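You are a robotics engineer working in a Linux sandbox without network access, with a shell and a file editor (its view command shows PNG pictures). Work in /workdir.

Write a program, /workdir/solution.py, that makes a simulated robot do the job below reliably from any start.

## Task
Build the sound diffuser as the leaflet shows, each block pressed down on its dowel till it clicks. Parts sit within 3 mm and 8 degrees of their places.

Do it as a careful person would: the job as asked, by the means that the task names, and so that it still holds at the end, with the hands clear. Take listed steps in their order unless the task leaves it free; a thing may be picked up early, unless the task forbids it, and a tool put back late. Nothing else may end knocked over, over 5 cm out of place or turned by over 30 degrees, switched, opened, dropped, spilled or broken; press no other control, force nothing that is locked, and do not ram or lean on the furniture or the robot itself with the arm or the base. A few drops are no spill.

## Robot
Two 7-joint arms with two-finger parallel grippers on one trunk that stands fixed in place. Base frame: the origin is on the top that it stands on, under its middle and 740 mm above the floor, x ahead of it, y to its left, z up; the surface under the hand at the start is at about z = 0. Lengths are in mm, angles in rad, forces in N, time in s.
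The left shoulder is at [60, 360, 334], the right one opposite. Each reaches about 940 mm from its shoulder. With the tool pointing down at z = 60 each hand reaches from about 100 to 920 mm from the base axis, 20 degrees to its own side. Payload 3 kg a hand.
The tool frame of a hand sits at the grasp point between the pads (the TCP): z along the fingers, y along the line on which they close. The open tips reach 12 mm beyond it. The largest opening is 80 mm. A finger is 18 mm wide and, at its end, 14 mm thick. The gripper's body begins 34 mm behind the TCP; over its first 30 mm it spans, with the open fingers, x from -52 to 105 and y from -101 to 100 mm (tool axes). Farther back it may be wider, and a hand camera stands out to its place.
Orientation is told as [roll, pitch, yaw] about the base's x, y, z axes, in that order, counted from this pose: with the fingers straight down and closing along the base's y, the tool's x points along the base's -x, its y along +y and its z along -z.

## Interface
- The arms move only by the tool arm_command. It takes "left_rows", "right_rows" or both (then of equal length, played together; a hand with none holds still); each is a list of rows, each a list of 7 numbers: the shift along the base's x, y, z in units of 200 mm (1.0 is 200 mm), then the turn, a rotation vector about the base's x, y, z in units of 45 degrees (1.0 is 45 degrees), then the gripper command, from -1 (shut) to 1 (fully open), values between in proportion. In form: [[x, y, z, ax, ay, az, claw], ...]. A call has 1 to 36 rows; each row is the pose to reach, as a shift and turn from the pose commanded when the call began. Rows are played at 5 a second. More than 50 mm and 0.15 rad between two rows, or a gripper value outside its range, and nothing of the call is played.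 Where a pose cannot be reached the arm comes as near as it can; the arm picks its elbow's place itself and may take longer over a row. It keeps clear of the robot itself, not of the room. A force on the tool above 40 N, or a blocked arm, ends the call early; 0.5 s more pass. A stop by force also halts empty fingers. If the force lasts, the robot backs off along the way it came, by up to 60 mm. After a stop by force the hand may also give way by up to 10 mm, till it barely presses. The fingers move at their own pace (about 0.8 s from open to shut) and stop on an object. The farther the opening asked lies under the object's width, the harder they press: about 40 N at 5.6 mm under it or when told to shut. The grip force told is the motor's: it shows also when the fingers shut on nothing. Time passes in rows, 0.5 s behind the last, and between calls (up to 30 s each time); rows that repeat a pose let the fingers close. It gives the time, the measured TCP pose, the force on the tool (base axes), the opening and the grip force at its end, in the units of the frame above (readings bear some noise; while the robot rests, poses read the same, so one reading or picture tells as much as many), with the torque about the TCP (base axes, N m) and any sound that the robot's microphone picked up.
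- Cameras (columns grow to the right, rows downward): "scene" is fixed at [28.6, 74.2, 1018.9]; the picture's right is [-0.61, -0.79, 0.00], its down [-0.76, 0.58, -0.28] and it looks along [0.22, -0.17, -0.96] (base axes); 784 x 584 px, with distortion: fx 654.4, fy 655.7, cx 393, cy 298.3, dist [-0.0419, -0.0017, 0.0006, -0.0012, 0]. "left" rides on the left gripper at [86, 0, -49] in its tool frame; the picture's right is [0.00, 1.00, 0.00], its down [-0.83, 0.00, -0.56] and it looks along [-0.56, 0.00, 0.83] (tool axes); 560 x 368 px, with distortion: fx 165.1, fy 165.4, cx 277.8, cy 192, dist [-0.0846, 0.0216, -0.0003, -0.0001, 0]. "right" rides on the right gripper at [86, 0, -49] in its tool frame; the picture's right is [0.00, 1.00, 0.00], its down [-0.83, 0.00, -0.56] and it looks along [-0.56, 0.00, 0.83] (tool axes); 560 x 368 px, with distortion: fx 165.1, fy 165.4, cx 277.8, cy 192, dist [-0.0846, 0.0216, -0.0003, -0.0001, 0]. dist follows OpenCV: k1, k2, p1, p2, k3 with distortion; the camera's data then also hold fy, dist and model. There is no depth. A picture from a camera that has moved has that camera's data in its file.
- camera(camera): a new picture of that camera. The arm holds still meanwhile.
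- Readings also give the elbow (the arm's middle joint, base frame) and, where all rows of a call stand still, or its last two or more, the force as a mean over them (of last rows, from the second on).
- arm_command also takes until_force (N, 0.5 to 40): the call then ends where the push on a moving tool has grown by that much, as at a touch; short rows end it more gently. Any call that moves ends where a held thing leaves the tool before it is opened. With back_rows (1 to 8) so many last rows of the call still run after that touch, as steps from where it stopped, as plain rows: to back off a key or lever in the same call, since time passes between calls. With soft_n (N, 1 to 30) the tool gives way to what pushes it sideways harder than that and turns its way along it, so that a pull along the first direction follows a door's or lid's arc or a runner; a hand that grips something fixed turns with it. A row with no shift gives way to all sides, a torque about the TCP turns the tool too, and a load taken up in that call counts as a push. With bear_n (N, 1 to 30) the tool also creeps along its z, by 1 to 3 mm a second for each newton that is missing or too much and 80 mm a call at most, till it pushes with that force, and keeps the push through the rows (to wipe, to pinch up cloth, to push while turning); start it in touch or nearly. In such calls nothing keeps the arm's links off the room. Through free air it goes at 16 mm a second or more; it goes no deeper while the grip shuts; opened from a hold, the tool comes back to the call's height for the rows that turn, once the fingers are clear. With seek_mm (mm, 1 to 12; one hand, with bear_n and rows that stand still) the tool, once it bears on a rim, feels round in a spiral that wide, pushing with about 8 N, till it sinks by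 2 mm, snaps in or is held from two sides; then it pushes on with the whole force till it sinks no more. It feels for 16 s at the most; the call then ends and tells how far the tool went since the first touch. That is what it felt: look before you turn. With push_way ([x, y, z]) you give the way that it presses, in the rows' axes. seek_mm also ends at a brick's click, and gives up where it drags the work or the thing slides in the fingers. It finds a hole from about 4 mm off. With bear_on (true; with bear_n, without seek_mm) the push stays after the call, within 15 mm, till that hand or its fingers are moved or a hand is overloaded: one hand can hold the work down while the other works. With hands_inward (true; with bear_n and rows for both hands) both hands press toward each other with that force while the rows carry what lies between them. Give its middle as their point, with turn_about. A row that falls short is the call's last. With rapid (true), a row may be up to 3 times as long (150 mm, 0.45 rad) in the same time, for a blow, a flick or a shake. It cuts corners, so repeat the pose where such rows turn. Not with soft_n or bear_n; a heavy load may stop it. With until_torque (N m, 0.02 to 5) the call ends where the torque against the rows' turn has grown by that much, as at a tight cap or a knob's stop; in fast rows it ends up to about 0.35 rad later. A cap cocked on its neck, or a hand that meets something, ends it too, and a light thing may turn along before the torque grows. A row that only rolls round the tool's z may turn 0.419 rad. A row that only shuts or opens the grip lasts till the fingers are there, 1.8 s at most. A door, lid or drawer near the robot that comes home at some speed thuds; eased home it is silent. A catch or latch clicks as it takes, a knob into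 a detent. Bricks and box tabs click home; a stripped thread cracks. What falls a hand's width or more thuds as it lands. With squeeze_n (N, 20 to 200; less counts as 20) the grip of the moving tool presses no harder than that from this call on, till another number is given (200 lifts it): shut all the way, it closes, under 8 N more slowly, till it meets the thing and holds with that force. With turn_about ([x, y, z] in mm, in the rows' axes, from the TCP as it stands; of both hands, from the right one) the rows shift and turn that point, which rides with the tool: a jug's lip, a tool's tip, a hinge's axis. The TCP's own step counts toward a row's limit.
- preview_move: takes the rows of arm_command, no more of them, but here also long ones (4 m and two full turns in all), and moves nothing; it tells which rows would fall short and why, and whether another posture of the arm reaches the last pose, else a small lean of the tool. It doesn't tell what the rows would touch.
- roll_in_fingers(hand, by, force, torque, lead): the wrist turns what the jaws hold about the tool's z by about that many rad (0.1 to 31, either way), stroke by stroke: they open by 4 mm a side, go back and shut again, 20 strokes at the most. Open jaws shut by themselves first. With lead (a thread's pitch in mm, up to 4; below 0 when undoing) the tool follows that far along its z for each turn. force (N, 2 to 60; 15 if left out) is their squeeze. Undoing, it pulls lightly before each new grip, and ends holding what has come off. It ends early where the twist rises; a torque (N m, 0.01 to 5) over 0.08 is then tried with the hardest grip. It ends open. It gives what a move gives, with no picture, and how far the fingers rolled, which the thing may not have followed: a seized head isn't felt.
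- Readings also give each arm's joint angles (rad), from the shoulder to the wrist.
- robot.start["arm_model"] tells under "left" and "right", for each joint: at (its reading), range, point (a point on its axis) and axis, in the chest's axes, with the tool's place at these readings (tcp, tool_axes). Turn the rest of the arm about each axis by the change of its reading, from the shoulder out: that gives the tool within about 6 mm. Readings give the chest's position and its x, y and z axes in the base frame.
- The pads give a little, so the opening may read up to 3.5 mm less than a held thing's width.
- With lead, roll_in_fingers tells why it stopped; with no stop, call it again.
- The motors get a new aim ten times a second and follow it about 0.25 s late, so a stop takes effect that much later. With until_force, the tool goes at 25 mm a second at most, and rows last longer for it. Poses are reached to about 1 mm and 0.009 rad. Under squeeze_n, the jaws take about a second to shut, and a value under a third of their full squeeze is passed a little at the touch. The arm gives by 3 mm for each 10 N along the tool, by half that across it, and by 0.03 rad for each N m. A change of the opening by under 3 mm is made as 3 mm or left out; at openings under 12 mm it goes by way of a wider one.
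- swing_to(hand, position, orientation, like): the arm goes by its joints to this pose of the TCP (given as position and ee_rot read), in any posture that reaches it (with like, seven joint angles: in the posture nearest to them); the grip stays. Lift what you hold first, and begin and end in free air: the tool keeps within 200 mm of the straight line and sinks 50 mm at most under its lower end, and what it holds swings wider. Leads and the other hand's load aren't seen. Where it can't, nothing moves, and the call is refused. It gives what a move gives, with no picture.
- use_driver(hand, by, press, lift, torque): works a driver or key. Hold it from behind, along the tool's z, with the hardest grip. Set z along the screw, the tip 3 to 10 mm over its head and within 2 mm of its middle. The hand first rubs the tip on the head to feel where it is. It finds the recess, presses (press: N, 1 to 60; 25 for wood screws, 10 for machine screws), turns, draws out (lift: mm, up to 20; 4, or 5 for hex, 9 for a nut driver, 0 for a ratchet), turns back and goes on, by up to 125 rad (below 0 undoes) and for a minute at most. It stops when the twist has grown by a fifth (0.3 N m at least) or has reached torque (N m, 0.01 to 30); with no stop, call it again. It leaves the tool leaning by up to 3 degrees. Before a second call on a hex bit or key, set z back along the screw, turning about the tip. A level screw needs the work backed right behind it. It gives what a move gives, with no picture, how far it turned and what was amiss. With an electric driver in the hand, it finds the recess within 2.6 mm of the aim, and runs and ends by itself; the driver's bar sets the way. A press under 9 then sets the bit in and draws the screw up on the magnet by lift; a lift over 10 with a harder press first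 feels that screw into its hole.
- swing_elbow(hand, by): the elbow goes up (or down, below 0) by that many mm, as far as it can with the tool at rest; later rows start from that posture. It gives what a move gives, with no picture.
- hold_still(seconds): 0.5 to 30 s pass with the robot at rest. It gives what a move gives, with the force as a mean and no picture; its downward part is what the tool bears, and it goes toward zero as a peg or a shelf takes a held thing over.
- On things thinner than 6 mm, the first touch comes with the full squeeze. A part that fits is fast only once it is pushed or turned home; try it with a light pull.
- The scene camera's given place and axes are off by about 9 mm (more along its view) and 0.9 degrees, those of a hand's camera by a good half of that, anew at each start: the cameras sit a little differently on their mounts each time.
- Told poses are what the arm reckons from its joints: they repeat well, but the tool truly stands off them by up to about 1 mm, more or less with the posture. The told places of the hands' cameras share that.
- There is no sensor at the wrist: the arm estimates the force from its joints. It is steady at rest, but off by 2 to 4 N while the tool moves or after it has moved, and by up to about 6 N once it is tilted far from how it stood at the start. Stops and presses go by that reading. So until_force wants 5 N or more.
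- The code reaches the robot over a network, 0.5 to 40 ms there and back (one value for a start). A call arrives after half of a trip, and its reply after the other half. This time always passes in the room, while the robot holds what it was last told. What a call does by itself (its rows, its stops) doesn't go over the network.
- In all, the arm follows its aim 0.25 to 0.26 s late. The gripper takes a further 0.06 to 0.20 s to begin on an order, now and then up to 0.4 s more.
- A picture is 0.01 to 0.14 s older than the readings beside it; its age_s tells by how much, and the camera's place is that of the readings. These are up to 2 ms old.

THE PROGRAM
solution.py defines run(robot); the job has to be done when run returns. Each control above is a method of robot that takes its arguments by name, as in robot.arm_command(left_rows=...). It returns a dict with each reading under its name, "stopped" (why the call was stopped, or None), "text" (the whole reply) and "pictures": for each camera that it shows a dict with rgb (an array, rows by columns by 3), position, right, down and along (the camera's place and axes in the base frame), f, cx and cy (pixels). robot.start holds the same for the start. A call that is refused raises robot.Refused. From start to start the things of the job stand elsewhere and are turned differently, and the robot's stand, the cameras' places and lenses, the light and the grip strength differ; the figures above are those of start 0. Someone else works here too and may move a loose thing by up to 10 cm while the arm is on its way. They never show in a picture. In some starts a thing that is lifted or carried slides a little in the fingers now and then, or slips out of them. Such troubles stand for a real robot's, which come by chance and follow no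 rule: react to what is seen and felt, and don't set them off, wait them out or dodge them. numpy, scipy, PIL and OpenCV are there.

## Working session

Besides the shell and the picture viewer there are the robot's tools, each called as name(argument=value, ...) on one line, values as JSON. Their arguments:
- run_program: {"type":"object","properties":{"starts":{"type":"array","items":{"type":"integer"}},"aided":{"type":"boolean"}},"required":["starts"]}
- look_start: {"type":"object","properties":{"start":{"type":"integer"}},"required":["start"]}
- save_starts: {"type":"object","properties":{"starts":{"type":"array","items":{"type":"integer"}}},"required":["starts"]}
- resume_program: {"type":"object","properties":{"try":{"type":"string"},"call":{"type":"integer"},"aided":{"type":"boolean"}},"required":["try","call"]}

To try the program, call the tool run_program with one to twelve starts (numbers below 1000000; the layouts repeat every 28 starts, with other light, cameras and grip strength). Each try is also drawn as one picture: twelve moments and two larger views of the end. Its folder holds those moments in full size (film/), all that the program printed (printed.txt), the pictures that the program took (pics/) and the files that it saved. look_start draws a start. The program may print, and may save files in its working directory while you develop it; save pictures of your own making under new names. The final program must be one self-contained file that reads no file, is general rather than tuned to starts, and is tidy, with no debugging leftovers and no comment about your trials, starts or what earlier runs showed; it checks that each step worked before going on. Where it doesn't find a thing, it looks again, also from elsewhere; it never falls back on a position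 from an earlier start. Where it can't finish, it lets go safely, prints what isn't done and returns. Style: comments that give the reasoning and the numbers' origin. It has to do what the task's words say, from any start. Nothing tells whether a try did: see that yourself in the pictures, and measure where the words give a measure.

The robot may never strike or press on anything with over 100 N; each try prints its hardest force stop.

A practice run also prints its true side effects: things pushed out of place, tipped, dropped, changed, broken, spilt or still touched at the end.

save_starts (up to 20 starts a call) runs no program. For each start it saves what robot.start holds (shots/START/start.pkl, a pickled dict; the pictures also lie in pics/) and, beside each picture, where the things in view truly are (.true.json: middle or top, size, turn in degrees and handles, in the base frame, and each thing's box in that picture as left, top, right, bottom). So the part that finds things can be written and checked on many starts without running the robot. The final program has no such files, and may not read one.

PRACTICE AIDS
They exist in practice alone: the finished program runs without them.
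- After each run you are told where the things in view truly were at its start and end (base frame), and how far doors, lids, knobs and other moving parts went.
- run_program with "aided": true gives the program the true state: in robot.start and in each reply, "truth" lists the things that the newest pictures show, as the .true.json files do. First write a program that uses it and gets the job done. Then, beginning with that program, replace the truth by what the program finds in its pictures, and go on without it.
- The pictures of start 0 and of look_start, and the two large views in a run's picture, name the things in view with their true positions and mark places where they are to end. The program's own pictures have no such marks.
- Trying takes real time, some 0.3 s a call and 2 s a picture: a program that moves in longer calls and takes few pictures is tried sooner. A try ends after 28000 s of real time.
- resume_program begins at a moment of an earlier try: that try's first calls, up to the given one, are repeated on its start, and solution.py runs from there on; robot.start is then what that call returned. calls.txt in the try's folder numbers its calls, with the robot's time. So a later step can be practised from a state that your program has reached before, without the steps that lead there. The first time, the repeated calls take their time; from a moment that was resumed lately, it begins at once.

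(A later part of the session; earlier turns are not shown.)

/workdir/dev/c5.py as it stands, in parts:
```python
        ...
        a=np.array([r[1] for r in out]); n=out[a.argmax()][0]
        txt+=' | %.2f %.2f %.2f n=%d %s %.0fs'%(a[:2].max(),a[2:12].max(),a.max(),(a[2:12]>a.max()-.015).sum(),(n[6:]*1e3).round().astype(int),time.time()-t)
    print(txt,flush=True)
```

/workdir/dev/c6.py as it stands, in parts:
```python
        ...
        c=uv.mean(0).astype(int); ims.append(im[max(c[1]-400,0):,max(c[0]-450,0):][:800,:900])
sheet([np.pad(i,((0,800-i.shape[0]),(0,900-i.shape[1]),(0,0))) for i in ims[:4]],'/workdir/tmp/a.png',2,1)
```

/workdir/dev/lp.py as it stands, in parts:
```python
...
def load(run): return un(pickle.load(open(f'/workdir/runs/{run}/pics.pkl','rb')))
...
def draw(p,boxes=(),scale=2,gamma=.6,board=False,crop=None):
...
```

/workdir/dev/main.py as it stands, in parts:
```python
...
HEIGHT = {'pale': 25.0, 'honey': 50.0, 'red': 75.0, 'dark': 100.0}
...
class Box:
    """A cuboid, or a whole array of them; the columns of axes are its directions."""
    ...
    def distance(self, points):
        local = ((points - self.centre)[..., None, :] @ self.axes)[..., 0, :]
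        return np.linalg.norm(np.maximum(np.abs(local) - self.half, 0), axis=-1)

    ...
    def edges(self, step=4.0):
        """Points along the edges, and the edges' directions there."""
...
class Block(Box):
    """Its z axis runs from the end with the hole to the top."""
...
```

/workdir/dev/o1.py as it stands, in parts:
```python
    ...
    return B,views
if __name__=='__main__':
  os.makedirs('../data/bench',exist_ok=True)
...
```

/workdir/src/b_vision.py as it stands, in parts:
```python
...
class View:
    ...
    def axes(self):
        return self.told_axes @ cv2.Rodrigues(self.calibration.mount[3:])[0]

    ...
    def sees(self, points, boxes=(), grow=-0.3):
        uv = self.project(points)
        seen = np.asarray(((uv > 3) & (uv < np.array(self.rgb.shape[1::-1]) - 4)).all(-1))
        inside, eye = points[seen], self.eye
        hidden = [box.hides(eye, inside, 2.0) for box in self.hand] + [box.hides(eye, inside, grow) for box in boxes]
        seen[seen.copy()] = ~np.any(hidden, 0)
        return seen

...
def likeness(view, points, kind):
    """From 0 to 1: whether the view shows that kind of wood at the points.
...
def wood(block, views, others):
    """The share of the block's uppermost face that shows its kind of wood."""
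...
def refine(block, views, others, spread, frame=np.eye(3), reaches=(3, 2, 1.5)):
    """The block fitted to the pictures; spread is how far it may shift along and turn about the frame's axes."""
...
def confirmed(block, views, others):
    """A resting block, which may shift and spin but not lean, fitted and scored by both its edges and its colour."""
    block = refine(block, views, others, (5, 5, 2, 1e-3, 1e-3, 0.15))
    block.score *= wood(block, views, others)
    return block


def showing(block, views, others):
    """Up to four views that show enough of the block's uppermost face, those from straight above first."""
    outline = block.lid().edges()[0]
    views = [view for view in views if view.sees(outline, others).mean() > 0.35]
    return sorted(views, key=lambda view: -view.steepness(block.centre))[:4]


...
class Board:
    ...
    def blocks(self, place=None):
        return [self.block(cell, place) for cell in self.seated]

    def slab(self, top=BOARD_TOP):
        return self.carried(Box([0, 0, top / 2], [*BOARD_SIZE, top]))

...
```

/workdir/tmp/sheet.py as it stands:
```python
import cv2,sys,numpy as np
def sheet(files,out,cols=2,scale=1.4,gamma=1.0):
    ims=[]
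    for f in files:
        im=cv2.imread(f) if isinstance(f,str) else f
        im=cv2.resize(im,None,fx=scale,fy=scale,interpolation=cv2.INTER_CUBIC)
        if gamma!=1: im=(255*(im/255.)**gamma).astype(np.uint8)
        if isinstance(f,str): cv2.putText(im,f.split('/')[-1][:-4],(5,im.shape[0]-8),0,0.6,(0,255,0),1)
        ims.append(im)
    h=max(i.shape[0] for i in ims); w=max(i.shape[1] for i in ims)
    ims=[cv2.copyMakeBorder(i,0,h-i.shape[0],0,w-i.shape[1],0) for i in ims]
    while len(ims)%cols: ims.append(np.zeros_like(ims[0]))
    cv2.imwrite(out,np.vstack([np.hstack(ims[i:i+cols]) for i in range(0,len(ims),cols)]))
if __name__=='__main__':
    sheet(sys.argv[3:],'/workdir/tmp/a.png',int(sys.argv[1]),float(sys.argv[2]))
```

```bash
cd /workdir/runs; sed -n '78,345p' 019_start11/trace.txt | grep -v "look_from\|search\|board \[" | awk '/MOVE|TROUBLE|STOCK|PREVIEW|swing|follow|hold|until_force.: 10/' | cut -c1-240
```

```text
  follow pale [ 35.28 203.01  12.85] d [-0.08  0.16 -0.49] score 0.64 sure 2.4 
    161.6 r 20 [ 35.06 202.3   49.27   1.27   0.    -0.26] {'until_force': 10} err [-0.36 -0.4  -0.57 -0.33] F [-0.3  1.1  2.6] w 53.9  
  follow GONE pale [ 35.28 203.01  12.85]
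TROUBLE a pale block is no longer where it was
STOCK True 4 12s d(360,-224,53)0.95/3.3 d(360,221,52)0.84/3.8 d(360,296,53)0.83/3.0 d(360,-300,52)0.77/3.3 d(361,370,53)0.68/2.7 r(285,221,40)0.92/3.9 r(360,-150,41)0.87/3.5 r(285,-225,41)0.85/3.2 r(285,-300,40)0.84/3.0 h(285,295,28)0.94/3.
MOVE right pale [ 38.34 150.79  14.58] [ 38.34 150.79  26.98   4.41  -0.     0.  ] 54.0 -> 17 [191.24  37.04  44.9    3.06   0.     0.  ] cost 4.7 cpu 63
  follow pale [ 38.05 151.22  14.07] d [-0.29  0.43 -0.5 ] score 0.79 sure 1.3 
    204.1 r 20 [ 38.05 151.22  48.57   4.43  -0.    -0.  ] {'until_force': 10} err [-0.95 -0.42 33.43 -0.26] F [-1.5  1.8  0.5] w 53.9  ["right hand out of reach, approached as far as the arm can: row 14 (row 14: the arm would meet the robo
TROUBLE the hand met something on its way down to a pale block
STOCK True 4 23s d(360,-224,53)0.95/3.3 d(360,221,52)0.85/3.8 d(360,296,53)0.84/3.0 d(360,-300,52)0.82/3.3 d(360,371,53)0.68/2.7 r(285,-224,41)0.91/3.1 r(285,221,40)0.90/3.9 r(360,-149,41)0.86/3.5 r(285,-300,40)0.83/3.1 h(285,295,28)0.95/3.
   swing right [ 0.76 -0.4  -2.33  1.57  0.    1.3   0.  ] [ 0.7  -0.43 -2.25  1.58 -0.04  1.29  0.02] None
   swing left [-0.51 -0.46  0.    2.36  0.    1.24 -0.01] [-0.53 -0.46  0.02  2.36  0.01  1.24 -0.01] None
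MOVE left pale [ 209.87 -224.92   15.77] [ 200.87 -225.31   28.17    0.04   -0.     -0.  ] 46.0 -> 2 [299.08  27.9   44.9   -0.09   0.    -0.  ] cost 10.7 cpu 89
  follow pale [ 210.1  -225.52   15.46] d [ 0.24 -0.6  -0.31] score 0.83 sure 2.8 
    276.8 l 20 [ 201.11 -225.83   49.97    0.03   -0.      0.  ] {'until_force': 10} err [ 0.39  0.33 -0.07  0.05] F [-0.9  0.4 -0.2] w 46.0  
  follow pale [ 211.07 -225.33   16.24] d [0.97 0.19 0.78] score 0.76 sure 2.8 
    279.2 l 5 [ 202.07 -225.67   28.64    0.04   -0.      0.  ] {'until_force': 10} err [ 0.43  0.07 -0.44 -0.15] F [-0.7  0.3  0.2] w 46.0  
  follow pale [ 211.26 -225.42   16.6 ] d [ 0.19 -0.08  0.36] score 0.64 sure 2.8 
   pic 35 check_hold
  hold [-8.58  0.05 11.59] pitch 0.19 score 0.95
    289.3 l 19 [300.25  26.83  66.06  -0.09  -0.    -0.  ] {'until_force': 10} err [0.45 0.07 0.14 0.14] F [-3.1  2.5  1.6] w 37.4  
   pic 36 check_hold
  hold [-8.08 -0.06 11.7 ] pitch 0.13 score 0.92
   swing left [-1.42  0.4  -0.15  1.45  0.    1.3   0.  ] [-1.38  0.41 -0.21  1.45  0.03  1.3  -0.02] None
   swing right [-0.51 -0.46  0.    2.36  0.    1.24 -0.01] [-0.52 -0.46  0.01  2.36  0.    1.24 -0.01] None
MOVE right red [285.1  221.1   40.69] [285.1  221.1   72.09   3.07  -0.    -0.  ] 54.0 -> None [ 464.   -212.     68.9     1.05    0.     -0.  ] cost 2.6 cpu 115
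  follow red [283.92 219.78  40.67] d [-1.18 -1.32 -0.02] score 0.64 sure 3.9 
    345.3 r 10 [283.92 219.78 100.18   3.07  -0.    -0.  ] {'until_force': 10} err [-0.12  0.22  0.52  0.32] F [-2.2  0.7  0.4] w 53.9  
  follow red [282.72 220.02  40.65] d [-1.2   0.24 -0.02] score 0.60 sure 3.9 
    347.9 r 6 [282.72 220.01  72.05   3.08  -0.    -0.  ] {'until_force': 10} err [0.08 0.19 0.55 0.1 ] F [-2.4  1.5  1.2] w 53.9  
  follow red [282.65 219.95  41.26] d [-0.08 -0.06  0.61] score 0.68 sure 3.9 
    358.5 r 21 [ 464.   -212.     98.9     1.05    0.     -0.  ] {'until_force': 10} err [-0.1   0.1  -0.2   0.22] F [-1.1 -0.3  0.7] w 37.6  
   pic 42 check_hold
  hold [-0.17 -0.27 31.13] pitch 0.12 score 0.64
    362.9 r 16 [ 463.65 -212.07   60.63    1.05    0.     -0.  ] {'until_force': 10} err [0.65 0.07 7.97 0.11] F [-1.2  1.3  1.4] w 37.6 row 15 (right): the force on the tool changed by as much as was asked; the 
  follow red [ 464.59 -212.37   36.59] d [-0.15 -0.46 -0.88] score 0.66 sure 3.9 
   swing left [ 0.36 -0.4  -1.93  1.71  0.    1.3   0.  ] [ 0.34 -0.42 -1.9   1.71 -0.02  1.29  0.01] None
MOVE right pale [206.45 300.35  17.06] [201.16 306.68  29.36   2.27  -0.    -0.26] 54.0 -> 10 [237.82 119.08  44.8    1.48   0.    -0.26] cost 10.2 cpu 117
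  follow pale [207.27 299.56  16.74] d [ 0.82 -0.78 -0.31] score 0.71 sure 3.2 
    379.1 r 20 [201.9  305.82  53.16   2.28  -0.    -0.26] {'until_force': 10} err [-0.4   0.28  0.04  0.31] F [-2.   1.7  0.6] w 53.7  
  follow pale [206.11 300.51  16.89] d [-1.16  0.94  0.15] score 0.65 sure 3.2 
    381.5 r 5 [200.77 306.79  29.19   2.28  -0.    -0.26] {'until_force': 10} err [ 0.23 -0.09  0.21  0.08] F [0.  1.6 1.8] w 53.7  
  follow pale [205.95 300.96  17.08] d [-0.16  0.45  0.19] score 0.63 sure 3.2 
   pic 47 check_hold
  hold [11.54 -0.22 16.01] pitch 10.62 score 0.68
TROUBLE a pale block has slid too far in the fingers to be pressed
    397.9 r 23 [ 524.   -287.75   54.8     1.57    0.     -0.26] {'until_force': 10} err [ 0.2   0.95 -0.6   0.15] F [-0.6  0.6  0.5] w 37.0  
   pic 48 check_hold
  hold [11.94  0.15 15.39] pitch 10.58 score 0.79
    402.6 r 14 [ 524.14 -287.09   21.82    1.57   -0.     -0.18] {'until_force': 10} err [0.06 0.09 8.88 0.25] F [-2.2  0.9  2.5] w 37.0 row 12 (right): the force on the tool changed by as much as was asked; the 
  follow pale [ 524.48 -297.48   12.64] d [ 0.42 -1.61 -0.72] score 0.76 sure 3.2 
STOCK True 4 12s d(360,-224,53)0.97/3.3 d(360,296,52)0.85/2.9 d(360,221,52)0.81/3.8 d(360,-300,52)0.79/3.3 d(361,370,53)0.67/2.7 r(285,-224,41)0.92/3.1 r(464,-212,36)0.88/2.8 r(360,-150,41)0.86/3.5 r(285,-300,40)0.85/3.1 h(285,296,28)0.97/3
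MOVE right pale [ 525.08 -296.83   11.59] [ 525.08 -296.83   23.99    1.58   -0.     -0.  ] 54.0 -> 17 [191.32  37.15  44.9    1.49   0.     0.  ] cost 5.4 cpu 132
  follow pale [ 524.73 -296.65   11.59] d [-0.35  0.18  0.01] score 0.67 sure 2.5 
    441.5 r 21 [ 524.73 -296.65   46.09    1.58   -0.     -0.  ] {'until_force': 10} err [-0.03  0.35 -0.19  0.28] F [-0.5  1.8  1.3] w 53.9  
  follow pale [ 524.2  -295.74   12.2 ] d [-0.53  0.91  0.61] score 0.63 sure 2.5 
    443.9 r 5 [ 524.2  -295.74   24.6     1.58   -0.     -0.  ] {'until_force': 10} err [0.2  0.84 0.4  0.17] F [-0.4  1.7  1.3] w 53.9  
  follow pale [ 524.32 -296.62   12.71] d [ 0.12 -0.88  0.52] score 0.59 sure 2.5 
   pic 57 check_hold
  hold [ 0.44  0.1  12.35] pitch 0.33 score 0.79
    455.1 r 19 [191.2   38.08  66.85   1.49  -0.    -0.01] {'until_force': 10} err [ 0.4   0.12 -0.45  0.18] F [1.2 2.  1.6] w 37.4  
   pic 58 check_hold
  hold [ 0.46  0.29 12.23] pitch 0.48 score 0.69
   swing left [-1.43  0.4  -0.15  1.45  0.    1.3   0.  ] [-1.4   0.4  -0.18  1.45  0.01  1.3  -0.01] None
TROUBLE no pale block can be taken
STOCK True 4 10s d(360,-224,53)0.96/3.3 d(360,296,52)0.84/3.0 d(360,221,51)0.83/3.8 d(360,-300,52)0.78/3.3 d(361,370,53)0.68/2.7 r(464,-213,36)0.89/2.8 r(285,-225,41)0.88/3.1 r(360,-150,41)0.85/3.5 r(285,-300,40)0.83/3.0 h(285,296,28)0.96/3
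   PREVIEW right [[170.0, 136.18, 276.81, 1.57, 0.0, 0.17], [270.0, 150.69, 147.0, 4.41, -0.0, 0.0], [38.98, 150.69, 147.0, 4.41, -0.0, 0.0], [38.98, 150.69, 27.59, 4.41, -0.0, 0.0], [38.98, 150.69, 159.9, 4.41, -0.0, 0.0], [236.04, 111.1, 
   PREVIEW right [[170.0, 136.18, 276.81, 1.57, 0.0, 0.17], [270.0, 150.69, 147.0, 4.41, -0.0, 0.0], [38.98, 150.69, 147.0, 4.41, -0.0, 0.0], [38.98, 150.69, 27.59, 4.41, -0.0, 0.0], [38.98, 150.69, 159.9, 4.41, -0.0, 0.0]] [ 0.39  0.06  0.
TROUBLE no pale block can be taken
STOCK True 4 10s d(360,-224,53)0.93/3.3 d(360,297,52)0.86/2.8 d(360,221,52)0.83/3.8 d(360,-299,51)0.79/3.3 d(360,371,53)0.67/2.7 r(285,-224,41)0.89/3.1 r(463,-213,36)0.88/2.8 r(360,-149,41)0.84/3.5 r(285,-300,40)0.81/3.0 h(285,296,28)0.98/3
MOVE right pale [ 38.82 150.83  15.31] [ 36.22 142.21  27.71   4.42  -0.     0.  ] 54.0 -> 10 [227.25 112.02  44.9    3.06   0.    -0.  ] cost 5.8 cpu 218
  follow pale [ 38.17 151.29  14.89] d [-0.64  0.46 -0.42] score 0.78 sure 3.4 
    588.9 r 20 [ 35.63 142.65  49.4    4.43  -0.     0.  ] {'until_force': 10} err [0.27 0.85 0.5  0.2 ] F [-1.8  1.5  2.4] w 53.9  
  follow pale [ 38.31 150.21  13.59] d [ 0.14 -1.08 -1.31] score 0.69 sure 3.4 
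    591.3 r 5 [ 35.76 141.58  25.98   4.42  -0.     0.  ] {'until_force': 10} err [0.54 0.72 0.92 0.26] F [-2.   1.5  1.8] w 53.9  
  follow pale [ 38.08 149.18  12.97] d [-0.23 -1.03 -0.62] score 0.65 sure 3.4 
TROUBLE the right hand stopped on its way (stopped in row 8 (right hand): the held thing left the tool; the commanded pose is now the measured one)
STOCK True 4 7s d(360,-224,53)0.97/3.3 d(360,221,52)0.86/3.8 d(360,297,52)0.85/2.9 d(360,-300,52)0.83/3.3 d(361,371,53)0.67/2.7 r(285,-224,41)0.89/3.1 r(360,-149,41)0.87/3.5 r(463,-213,36)0.86/2.8 r(285,-300,40)0.85/3.1 h(285,296,28)0.96/3.
   PREVIEW right [[170.0, 136.18, 276.81, 1.57, 0.0, 0.17], [270.0, 112.89, 148.92, 3.93, 0.0, -0.26], [37.03, 112.89, 148.92, 3.93, 0.0, -0.26], [37.03, 112.89, 27.6, 3.93, 0.0, -0.26], [37.03, 112.89, 159.8, 3.93, 0.0, -0.26], [237.16, 11
   PREVIEW right [[170.0, 136.18, 276.81, 1.57, 0.0, 0.17], [270.0, 112.89, 148.92, 3.93, 0.0, -0.26], [37.03, 112.89, 148.92, 3.93, 0.0, -0.26], [37.03, 112.89, 27.6, 3.93, 0.0, -0.26], [37.03, 112.89, 159.8, 3.93, 0.0, -0.26]] [-1.05 -0.0
MOVE right pale [ 36.5  112.36  15.3 ] [ 37.52 113.39  27.31   3.93   0.    -0.52] 54.0 -> None [ 69.26 136.73  24.51   3.67   0.    -0.52] cost 7.7 cpu 228
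  follow pale [ 37.03 113.66  14.14] d [ 0.53  1.3  -1.16] score 0.62 sure 1.4 
    635.3 r 20 [ 38.05 114.69  51.53   3.93  -0.    -0.52] {'until_force': 10} err [0.35 0.01 0.17 0.15] F [-0.5  3.1  0.3] w 53.9  
  follow pale [ 36.17 112.48  13.45] d [-0.86 -1.18 -0.69] score 0.57 sure 1.4 
    637.9 r 6 [ 37.2  113.51  25.46   3.93   0.    -0.52] {'until_force': 10} err [ 0.1  -0.31 -0.66 -0.05] F [-0.5  3.   1. ] w 53.9  
  follow pale [ 35.42 112.49  13.48] d [-0.75  0.01  0.03] score 0.45 sure 1.4 
    646.0 r 21 [ 69.26 136.73  54.51   3.67   0.    -0.52] {'until_force': 10} err [ 0.04 -0.13  0.19  0.17] F [-1.   2.4  0.1] w 37.4  
   pic 79 check_hold
  hold [ 3.79  0.18 10.59] pitch 30.04 score 0.52
    650.3 r 16 [ 69.66 137.17  15.56   3.67   0.    -0.52] {'until_force': 10} err [-0.06 -0.17  9.34  0.23] F [-3.3  1.3  1. ] w 37.4 row 15 (right): the force on the tool changed by as much as was asked; the 
  follow pale [ 69.13 136.75  13.02] d [ 1.17  0.95 -0.82] score 0.71 sure 1.4 
   PREVIEW right [[69.66, 137.17, 149.9, 3.67, 0.0, -0.52], [69.13, 136.75, 147.0, 3.68, -0.0, 0.0], [69.13, 136.75, 25.42, 3.68, -0.0, 0.0], [69.13, 136.75, 159.9, 3.68, -0.0, 0.0], [236.41, 111.26, 159.9, 3.06, 0.0, 0.0], [236.41, 111.26,
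   PREVIEW right [[69.66, 137.17, 149.9, 3.67, 0.0, -0.52], [69.13, 136.75, 147.0, 3.68, -0.0, 0.0], [69.13, 136.75, 25.42, 3.68, -0.0, 0.0], [69.13, 136.75, 159.9, 3.68, -0.0, 0.0]] [-0.92 -0.45  2.29  2.12  0.76  1.24 -2.75] rt: row 2, 3,
   PREVIEW right [[69.66, 137.17, 149.9, 3.67, 0.0, -0.52], [270.0, 136.75, 147.0, 2.1, -0.0, -0.0], [69.13, 136.75, 147.0, 2.1, -0.0, -0.0], [69.13, 136.75, 25.42, 2.1, -0.0, -0.0], [69.13, 136.75, 159.9, 2.1, -0.0, -0.0], [236.41, 111.26,
```

```bash
cd /workdir/dev; cat > g1.py <<'E'
from lp import *
import time
def tumbled(views, kind, known, near, N=4000, rounds=14, log=None):
    step, corner = 5.0, near * [1, 1, 0] - [110, 110, 10]
    space = corner + step * np.moveaxis(np.indices((45, 45, 48)), 0, -1)
    known = [box for box in known if box.distance(near) < 200]
    seen = np.array([view.sees(space, known) for view in views])
    vote = sum(s * likeness(view, space, kind) for view, s in zip(views, seen)) / (seen.sum(0) + 0.3)
    for box in known:
        vote[box.distance(space) == 0] = -1
    vote[space[..., 2] < -1] = -1
    shape = Block(kind, [0, 0, 0], np.eye(3))
    skin = Box([0, 0, 0], 2 * shape.half - 7).edges(14)[0]
    rim, ways = shape.edges(11)
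    outward = np.sign(rim) * (np.abs(rim) > shape.half - 0.1)

    def cell(points):
        return tuple(np.moveaxis(np.clip(np.rint((points - corner) / step).astype(int), 0, np.array(vote.shape) - 1), -1, 0))

    def rate(centres, spins):
        turned = spins.as_matrix().transpose(0, 2, 1)
        points, along = centres[:, None] + rim @ turned, ways @ turned
        support, count, cells = 0, 30, cell(points)
        for view, open_to in zip(views, seen):
            eye = spins.apply(view.eye - centres, inverse=True)
            shown = (((eye[:, None] - rim) * outward).max(-1) > 0) & open_to[cells]
            support, count = support + (view.support(points, along) * shown).sum(1), count + shown.sum(1)
        return vote[cell(centres[:, None] + skin @ turned)].mean(1) + W * support / count

    rng = np.random.default_rng(0)
    from scipy.ndimage import gaussian_filter
    odds = np.maximum(gaussian_filter(np.maximum(vote,0), 1.5), 0.01) ** 6 * (np.linalg.norm((space - near)[..., :2], axis=-1) < 45)*(vote>=0)
    centres = rng.choice(space.reshape(-1, 3), N, p=odds.ravel() / odds.sum())
    spins = Rotation.random(N, rng=rng)
    scores = rate(centres, spins)
    for keep, spread in zip(np.geomspace(N / 6, 12, rounds).astype(int), np.geomspace(5, 1, rounds)):
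        parents = np.repeat(np.argsort(-scores)[:keep], N // keep)
        size = spread * rng.uniform(0.3, 1.3, (len(parents), 1)); size[::N // keep] = 0
        centres = centres[parents] + size * rng.normal(size=(len(parents), 3))
        spins = Rotation.from_rotvec(size / shape.half.max() * rng.normal(size=(len(parents), 3))) * spins[parents]
        scores = rate(centres, spins)
        best = scores.reshape(keep, -1).argmax(1) + np.arange(keep) * (N // keep)
        centres, spins, scores = centres[best], spins[best], scores[best]
    found = [refine(Block(kind, c, a), views, known, (3, 3, 3, .1, .1, .1)) for c, a in zip(centres, spins.as_matrix())]
    for b,s in zip(found,scores): b.rate=s; b.agree=b.score; b.score *= wood(b, views, known)
    return sorted(found, key=lambda b: -b.score)
W=1.0
def lean(b): return np.degrees(np.arccos(np.abs(b.axes[2]).max()))
if __name__=='__main__':
    P=load('019_start6')
    for idx in ([75,76,77,78],[75,76,77,78,108,113]):
        V=[view(P[i]) for i in idx]; p=P[108]
        known=[b for b in p['blocks'] if np.linalg.norm(b.centre[:2]-[315,-14])>30]+p['board'].blocks()+[p['board'].slab()]
        t=time.time(); F=tumbled(V,'honey',known,np.array([325,-5,40.])); print(time.time()-t)
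        for b in F[:5]: print(b.centre,'%.0f'%np.degrees(np.arccos(abs(b.axes[2,2]))),'%.2f %.2f %.2f'%(b.score,b.agree,b.rate))
    sheet([draw(P[i],[F[0]],scale=2,crop=(140,0,420,230)) for i in (76,77,108,113)],'/workdir/tmp/a.png',2,1.1)
E
python g1.py
```

```text
8.06823182106018
[308.47 -12.7   48.18] 56 0.68 0.68 1.42
[308.47 -12.7   48.14] 56 0.68 0.68 1.42
[308.5  -12.71  48.16] 56 0.68 0.68 1.42
[308.5  -12.72  48.16] 56 0.68 0.68 1.42
[308.48 -12.71  48.16] 56 0.68 0.68 1.42
9.613869667053223
[308.51 -12.39  48.85] 56 0.59 0.59 1.39
[308.53 -12.36  48.83] 56 0.59 0.59 1.39
[308.49 -12.38  48.74] 56 0.59 0.59 1.39
[308.51 -12.38  48.86] 56 0.59 0.59 1.39
[308.51 -12.4   48.85] 56 0.59 0.59 1.39
```

View /workdir/tmp/a.png

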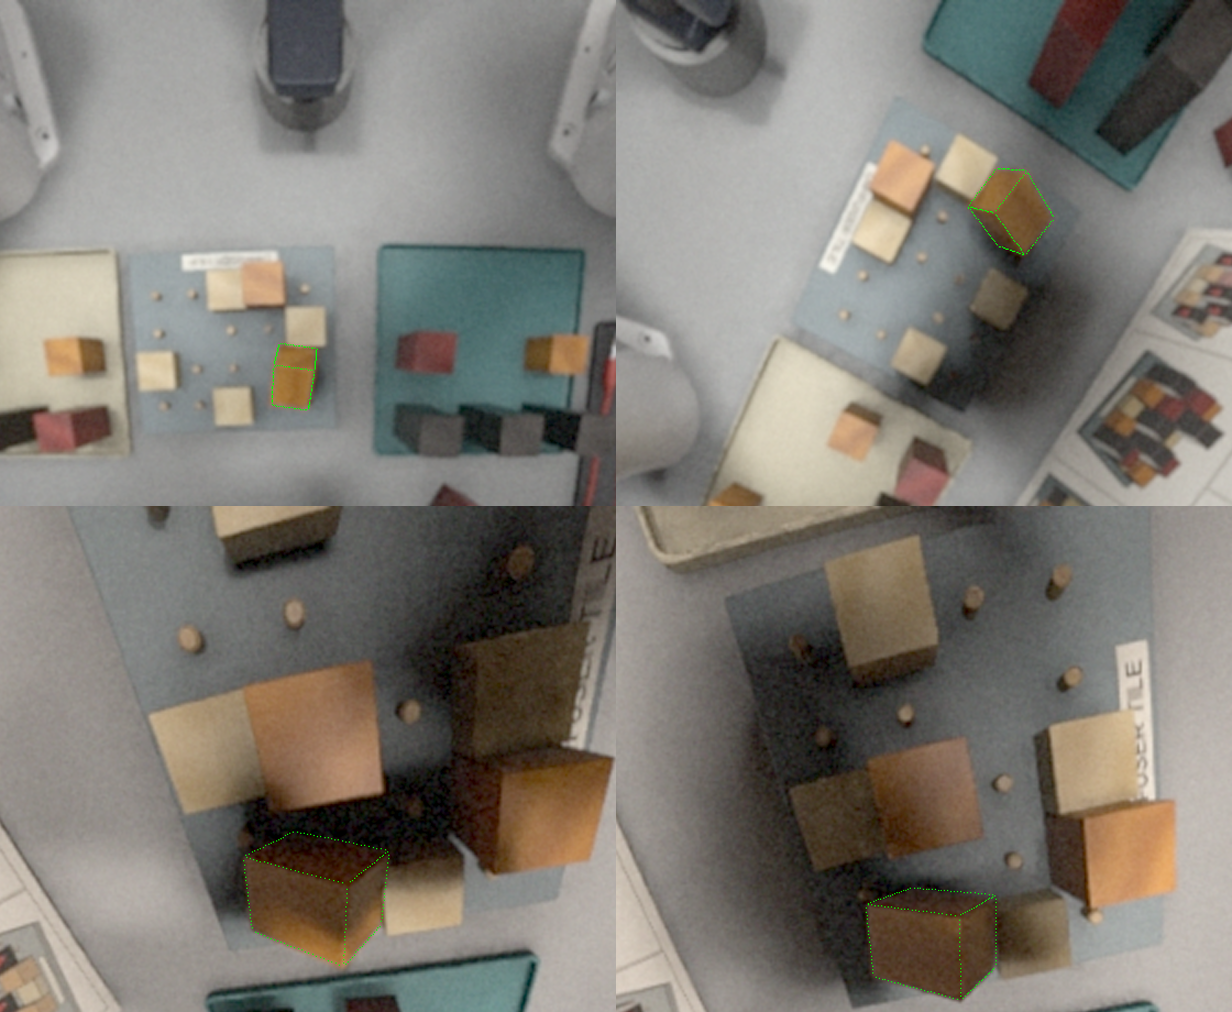

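```bash
cd /workdir/dev; cat > g2.py <<'E'
import os
os.environ['OMP_NUM_THREADS']=os.environ['OPENBLAS_NUM_THREADS']='1'
from g1 import *
import g1
cv2.setNumThreads(1)
g1.W=float(sys.argv[1])
rng=np.random.default_rng(1)
for r in sys.argv[2:]:
    P=load(r); k=next(i for i,p in enumerate(P) if p['by']=='pick'); p=P[k]
    VV=[view(q) for q in P[:k] if q['by']=='look_from']
    for kind in HEIGHT:
        B=[b for b in p['blocks'] if b.kind==kind]
        for b in [B[i] for i in rng.permutation(len(B))[:3 if kind in('pale','dark') else 1]]:
            known=[o for o in p['blocks'] if o is not b]+[p['board'].slab()]+p['leaflet']
            V=showing(b,VV,known)
            t=time.time(); F=tumbled(V,kind,known,b.centre+rng.normal(0,14,3)); f=F[0]
            ang=np.degrees(np.arccos(min(1,abs(f.axes[:,2]@b.axes[:,2]))))
            print(r,kind,b.centre.round(),len(V),'err %.1f ang %.0f lean %.0f'%(np.linalg.norm(f.centre-b.centre),ang,lean(f)),'score %.2f %.2f rate %.2f'%(f.score,f.agree,f.rate),'true %.2f'%confirmed(b,V,known).score,'%.0fs'%(time.time()-t),'BAD'*int(np.linalg.norm(f.centre-b.centre)>4 or ang>8),flush=True)
E
(timeout 570 python g2.py 1 019_start0 019_start1 019_start13 019_start21 > ../tmp/g2a.txt 2>&1 & timeout 570 python g2.py 1 019_start19 019_start11 019_start3 019_start4 > ../tmp/g2b.txt 2>&1; wait); cat ../tmp/g2a.txt ../tmp/g2b.txt
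```

```text
019_start0 pale [ 210. -326.   16.] 4 err 0.2 ang 1 lean 1 score 0.77 0.77 rate 1.35 true 0.76 7s 
019_start0 pale [138. 232.  13.] 4 err 0.4 ang 1 lean 1 score 0.76 0.76 rate 1.40 true 0.76 6s 
019_start0 pale [ 210. -251.   16.] 4 err 0.5 ang 1 lean 1 score 0.72 0.72 rate 1.34 true 0.72 6s 
019_start0 honey [286. 270.  29.] 4 err 0.5 ang 0 lean 0 score 0.79 0.79 rate 1.38 true 0.78 7s 
019_start0 red [ 285. -326.   41.] 4 err 0.3 ang 0 lean 0 score 0.84 0.84 rate 1.08 true 0.83 8s 
019_start0 dark [360. 194.  54.] 4 err 12.1 ang 15 lean 15 score 0.52 0.54 rate 0.99 true 0.68 9s BAD
019_start0 dark [361. 269.  54.] 4 err 30.0 ang 32 lean 32 score 0.47 0.52 rate 1.14 true 0.69 11s BAD
019_start0 dark [ 360. -402.   52.] 4 err 0.5 ang 0 lean 0 score 0.75 0.75 rate 1.16 true 0.75 9s 
019_start1 pale [118. 175.  13.] 4 err 2.2 ang 2 lean 2 score 0.74 0.74 rate 1.38 true 0.72 4s 
019_start1 pale [197. 133.  15.] 4 err 2.0 ang 11 lean 11 score 0.68 0.69 rate 1.35 true 0.66 5s BAD
019_start1 pale [ 210. -326.   15.] 4 err 1.4 ang 3 lean 3 score 0.61 0.61 rate 1.31 true 0.61 4s 
019_start1 honey [286. 195.  30.] 4 err 0.7 ang 1 lean 1 score 0.75 0.76 rate 1.37 true 0.72 7s 
019_start1 red [ 285. -325.   42.] 4 err 0.6 ang 1 lean 1 score 0.80 0.81 rate 1.13 true 0.79 8s 
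019_start1 dark [ 361. -400.   53.] 4 err 0.9 ang 0 lean 0 score 0.59 0.60 rate 1.16 true 0.60 9s 
019_start1 dark [360. 270.  54.] 4 err 3.0 ang 3 lean 3 score 0.56 0.56 rate 1.09 true 0.61 8s 
019_start1 dark [360. 120.  54.] 4 err 21.0 ang 23 lean 23 score 0.47 0.50 rate 1.14 true 0.58 10s BAD
019_start13 pale [214. 271.  16.] 4 err 8.4 ang 47 lean 45 score 0.52 0.55 rate 1.33 true 0.62 6s BAD
019_start13 pale [228. 359.  17.] 4 err 9.3 ang 48 lean 42 score 0.52 0.53 rate 1.33 true 0.63 5s BAD
019_start13 pale [ 211. -225.   17.] 4 err 1.6 ang 2 lean 2 score 0.58 0.58 rate 1.27 true 0.57 5s 
019_start13 honey [285. 371.  29.] 4 err 2.3 ang 4 lean 4 score 0.59 0.61 rate 1.29 true 0.62 6s 
019_start13 red [ 287. -300.   40.] 4 err 1.1 ang 2 lean 2 score 0.72 0.73 rate 1.14 true 0.71 8s 
019_start13 dark [360. 370.  54.] 4 err 5.2 ang 6 lean 6 score 0.48 0.49 rate 1.17 true 0.55 9s BAD
019_start13 dark [360. 221.  54.] 4 err 1.4 ang 0 lean 0 score 0.63 0.63 rate 1.08 true 0.63 10s 
019_start13 dark [360. 296.  54.] 4 err 0.6 ang 0 lean 0 score 0.62 0.63 rate 1.10 true 0.62 10s 
019_start21 pale [235. 367.  15.] 4 err 1.0 ang 2 lean 2 score 0.80 0.81 rate 1.39 true 0.78 6s 
019_start21 pale [235. 291.  16.] 4 err 7.9 ang 65 lean 26 score 0.47 0.52 rate 1.32 true 0.76 6s BAD
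019_start21 pale [ 209. -151.   16.] 4 err 0.4 ang 3 lean 3 score 0.63 0.65 rate 1.27 true 0.66 6s 
019_start21 honey [ 209. -301.   29.] 4 err 0.6 ang 1 lean 1 score 0.75 0.75 rate 1.45 true 0.74 7s 
019_start21 red [ 284. -301.   41.] 4 err 0.6 ang 0 lean 0 score 0.84 0.84 rate 1.12 true 0.83 8s 
019_start21 dark [385. 216.  54.] 4 err 0.5 ang 0 lean 0 score 0.73 0.73 rate 1.11 true 0.73 11s 
019_start21 dark [386. 366.  53.] 4 err 4.1 ang 4 lean 4 score 0.61 0.61 rate 1.16 true 0.63 9s BAD
019_start21 dark [ 359. -226.   54.] 4 err 0.3 ang 0 lean 0 score 0.80 0.82 rate 1.17 true 0.80 10s 
019_start19 pale [119. 215.  12.] 4 err 0.7 ang 1 lean 1 score 0.78 0.80 rate 1.39 true 0.78 7s 
019_start19 pale [209. 322.  14.] 4 err 9.5 ang 44 lean 44 score 0.44 0.58 rate 1.35 true 0.76 6s BAD
019_start19 pale [ 210. -276.   15.] 4 err 1.1 ang 1 lean 1 score 0.70 0.70 rate 1.33 true 0.69 6s 
019_start19 honey [ 210. -350.   29.] 4 err 0.6 ang 1 lean 1 score 0.78 0.78 rate 1.46 true 0.77 7s 
019_start19 red [ 285. -275.   42.] 4 err 0.7 ang 1 lean 1 score 0.84 0.85 rate 1.22 true 0.83 8s 
019_start19 dark [360. 245.  53.] 4 err 0.1 ang 0 lean 0 score 0.81 0.81 rate 1.11 true 0.81 9s 
019_start19 dark [ 360. -351.   53.] 4 err 0.1 ang 0 lean 0 score 0.69 0.69 rate 1.26 true 0.69 11s 
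019_start19 dark [360. 170.  53.] 4 err 0.3 ang 0 lean 0 score 0.69 0.71 rate 1.12 true 0.68 11s 
019_start11 pale [ 35. 203.  13.] 4 err 1.5 ang 2 lean 2 score 0.74 0.74 rate 1.41 true 0.72 4s 
019_start11 pale [207. 300.  17.] 4 err 1.5 ang 6 lean 6 score 0.72 0.73 rate 1.36 true 0.71 5s 
019_start11 pale [ 210. -225.   16.] 4 err 0.5 ang 1 lean 1 score 0.64 0.64 rate 1.30 true 0.63 4s 
019_start11 honey [ 285. -151.   27.] 4 err 0.4 ang 1 lean 1 score 0.72 0.72 rate 1.38 true 0.72 6s 
019_start11 red [ 285. -225.   42.] 4 err 0.5 ang 1 lean 1 score 0.70 0.73 rate 1.10 true 0.69 7s 
019_start11 dark [361. 370.  54.] 4 err 7.7 ang 8 lean 8 score 0.61 0.61 rate 1.15 true 0.65 8s BAD
019_start11 dark [360. 295.  54.] 4 err 0.6 ang 1 lean 1 score 0.71 0.71 rate 1.14 true 0.71 8s 
019_start11 dark [ 360. -301.   53.] 4 err 0.4 ang 0 lean 0 score 0.63 0.64 rate 1.17 true 0.63 9s 
019_start3 pale [ 210. -326.   16.] 4 err 1.3 ang 1 lean 1 score 0.72 0.73 rate 1.37 true 0.72 5s 
019_start3 pale [211. 269.  17.] 4 err 6.2 ang 32 lean 32 score 0.43 0.47 rate 1.38 true 0.69 5s BAD
019_start3 pale [226. 182.  16.] 4 err 2.3 ang 8 lean 8 score 0.68 0.73 rate 1.38 true 0.63 6s BAD
019_start3 honey [286. 269.  30.] 4 err 0.9 ang 1 lean 1 score 0.70 0.71 rate 1.36 true 0.68 7s 
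019_start3 red [286. 119.  41.] 4 err 0.8 ang 0 lean 0 score 0.73 0.76 rate 1.34 true 0.73 8s 
019_start3 dark [361. 269.  55.] 4 err 1.1 ang 0 lean 0 score 0.63 0.63 rate 1.08 true 0.63 11s 
019_start3 dark [360. 194.  55.] 4 err 0.8 ang 0 lean 0 score 0.66 0.72 rate 1.03 true 0.66 11s 
019_start3 dark [360. 119.  54.] 4 err 11.9 ang 14 lean 14 score 0.52 0.54 rate 1.15 true 0.64 11s BAD
019_start4 pale [116. 196.  13.] 4 err 0.9 ang 1 lean 1 score 0.78 0.79 rate 1.40 true 0.77 6s 
019_start4 pale [ 210. -326.   16.] 4 err 0.7 ang 2 lean 2 score 0.75 0.75 rate 1.37 true 0.73 6s 
019_start4 pale [ 210. -251.   16.] 4 err 0.5 ang 1 lean 1 score 0.60 0.62 rate 1.29 true 0.59 6s 
019_start4 honey [ 210. -401.   29.] 4 err 0.7 ang 1 lean 1 score 0.69 0.69 rate 1.44 true 0.70 7s 
019_start4 red [294. 121.  41.] 4 err 0.5 ang 0 lean 0 score 0.74 0.81 rate 1.31 true 0.73 8s 
019_start4 dark [365. 274.  53.] 4 err 0.5 ang 0 lean 0 score 0.69 0.69 rate 1.09 true 0.69 11s 
019_start4 dark [367. 199.  54.] 4 err 0.5 ang 0 lean 0 score 0.60 0.73 rate 0.99 true 0.59 11s 
019_start4 dark [ 360. -327.   53.] 4 err 1.3 ang 1 lean 1 score 0.76 0.76 rate 1.30 true 0.74 10s 
```

```bash
cd /workdir/dev; python - <<'E'
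from lp import *
P=load('019_start13')
ims=[]
for i in (22,28,29,35):
    p=P[i]; b=min(p['blocks'],key=lambda b:np.linalg.norm(b.centre[:2]-p['pose'][:2])); t=min([t for t in p['truth'] if 'pale' in t['name']],key=lambda t:np.linalg.norm(np.array(t['centre'])-b.centre))
    print(i,p['by'],b.centre,b.score,b.axes[2],t); ims.append(draw(p,[b],scale=2,crop=(140,60,420,290)))
sheet(ims,'/workdir/tmp/a.png',2,1.0)
E
grep STOCK ../runs/019_start13/trace.txt | grep -o "STOCK [A-Za-z]* [0-9]*\|p(.*"
```

```text
22 pick [ 210.8  -225.1    16.55] 0.5515753493641046 [0. 0. 1.] {'name': 'pale wooden block', 'centre': [203.0, -143.0, 17.0], 'size': [38.0, 38.0, 25.0], 'yaw': -86.0, 'tilt': 0, 'foot_top_z': [4.0, 29.0]}
28 pick [ 203.63 -143.06   11.89] 0.48823208283874087 [ 0. -0.  1.] {'name': 'pale wooden block', 'centre': [203.0, -143.0, 17.0], 'size': [38.0, 38.0, 25.0], 'yaw': -86.0, 'tilt': 0, 'foot_top_z': [4.0, 29.0]}
29 pick [ 203.63 -143.06   11.89] 0.48823208283874087 [ 0. -0.  1.] {'name': 'pale wooden block', 'centre': [203.0, -143.0, 17.0], 'size': [38.0, 38.0, 25.0], 'yaw': -86.0, 'tilt': 0, 'foot_top_z': [4.0, 29.0]}
35 look_from [283.17 372.34  28.57] 0.7109520189976133 [ 0. -0.  1.] {'name': 'pale wooden block', 'centre': [228.0, 359.0, 17.0], 'size': [38.0, 38.0, 25.0], 'yaw': -90.0, 'tilt': 0, 'foot_top_z': [4.0, 29.0]}
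STOCK True 14
p(214,271,15)0.62/4.2 p(227,358,16)0.61/2.2 p(210,-225,16)0.55/4.7 p(210,-150,13)0.51/6.1
STOCK True 4
p(225,359,18)0.77/2.8 p(214,272,16)0.66/2.8 p(203,-143,11)0.49/1.9
STOCK False 4
p(225,359,17)0.75/2.8 p(212,272,16)0.69/2.7 p(203,-143,12)0.31/1.9
STOCK True 6
p(226,359,16)0.71/3.7 p(213,270,17)0.67/3.6 p(204,-143,14)0.64/4.1
```

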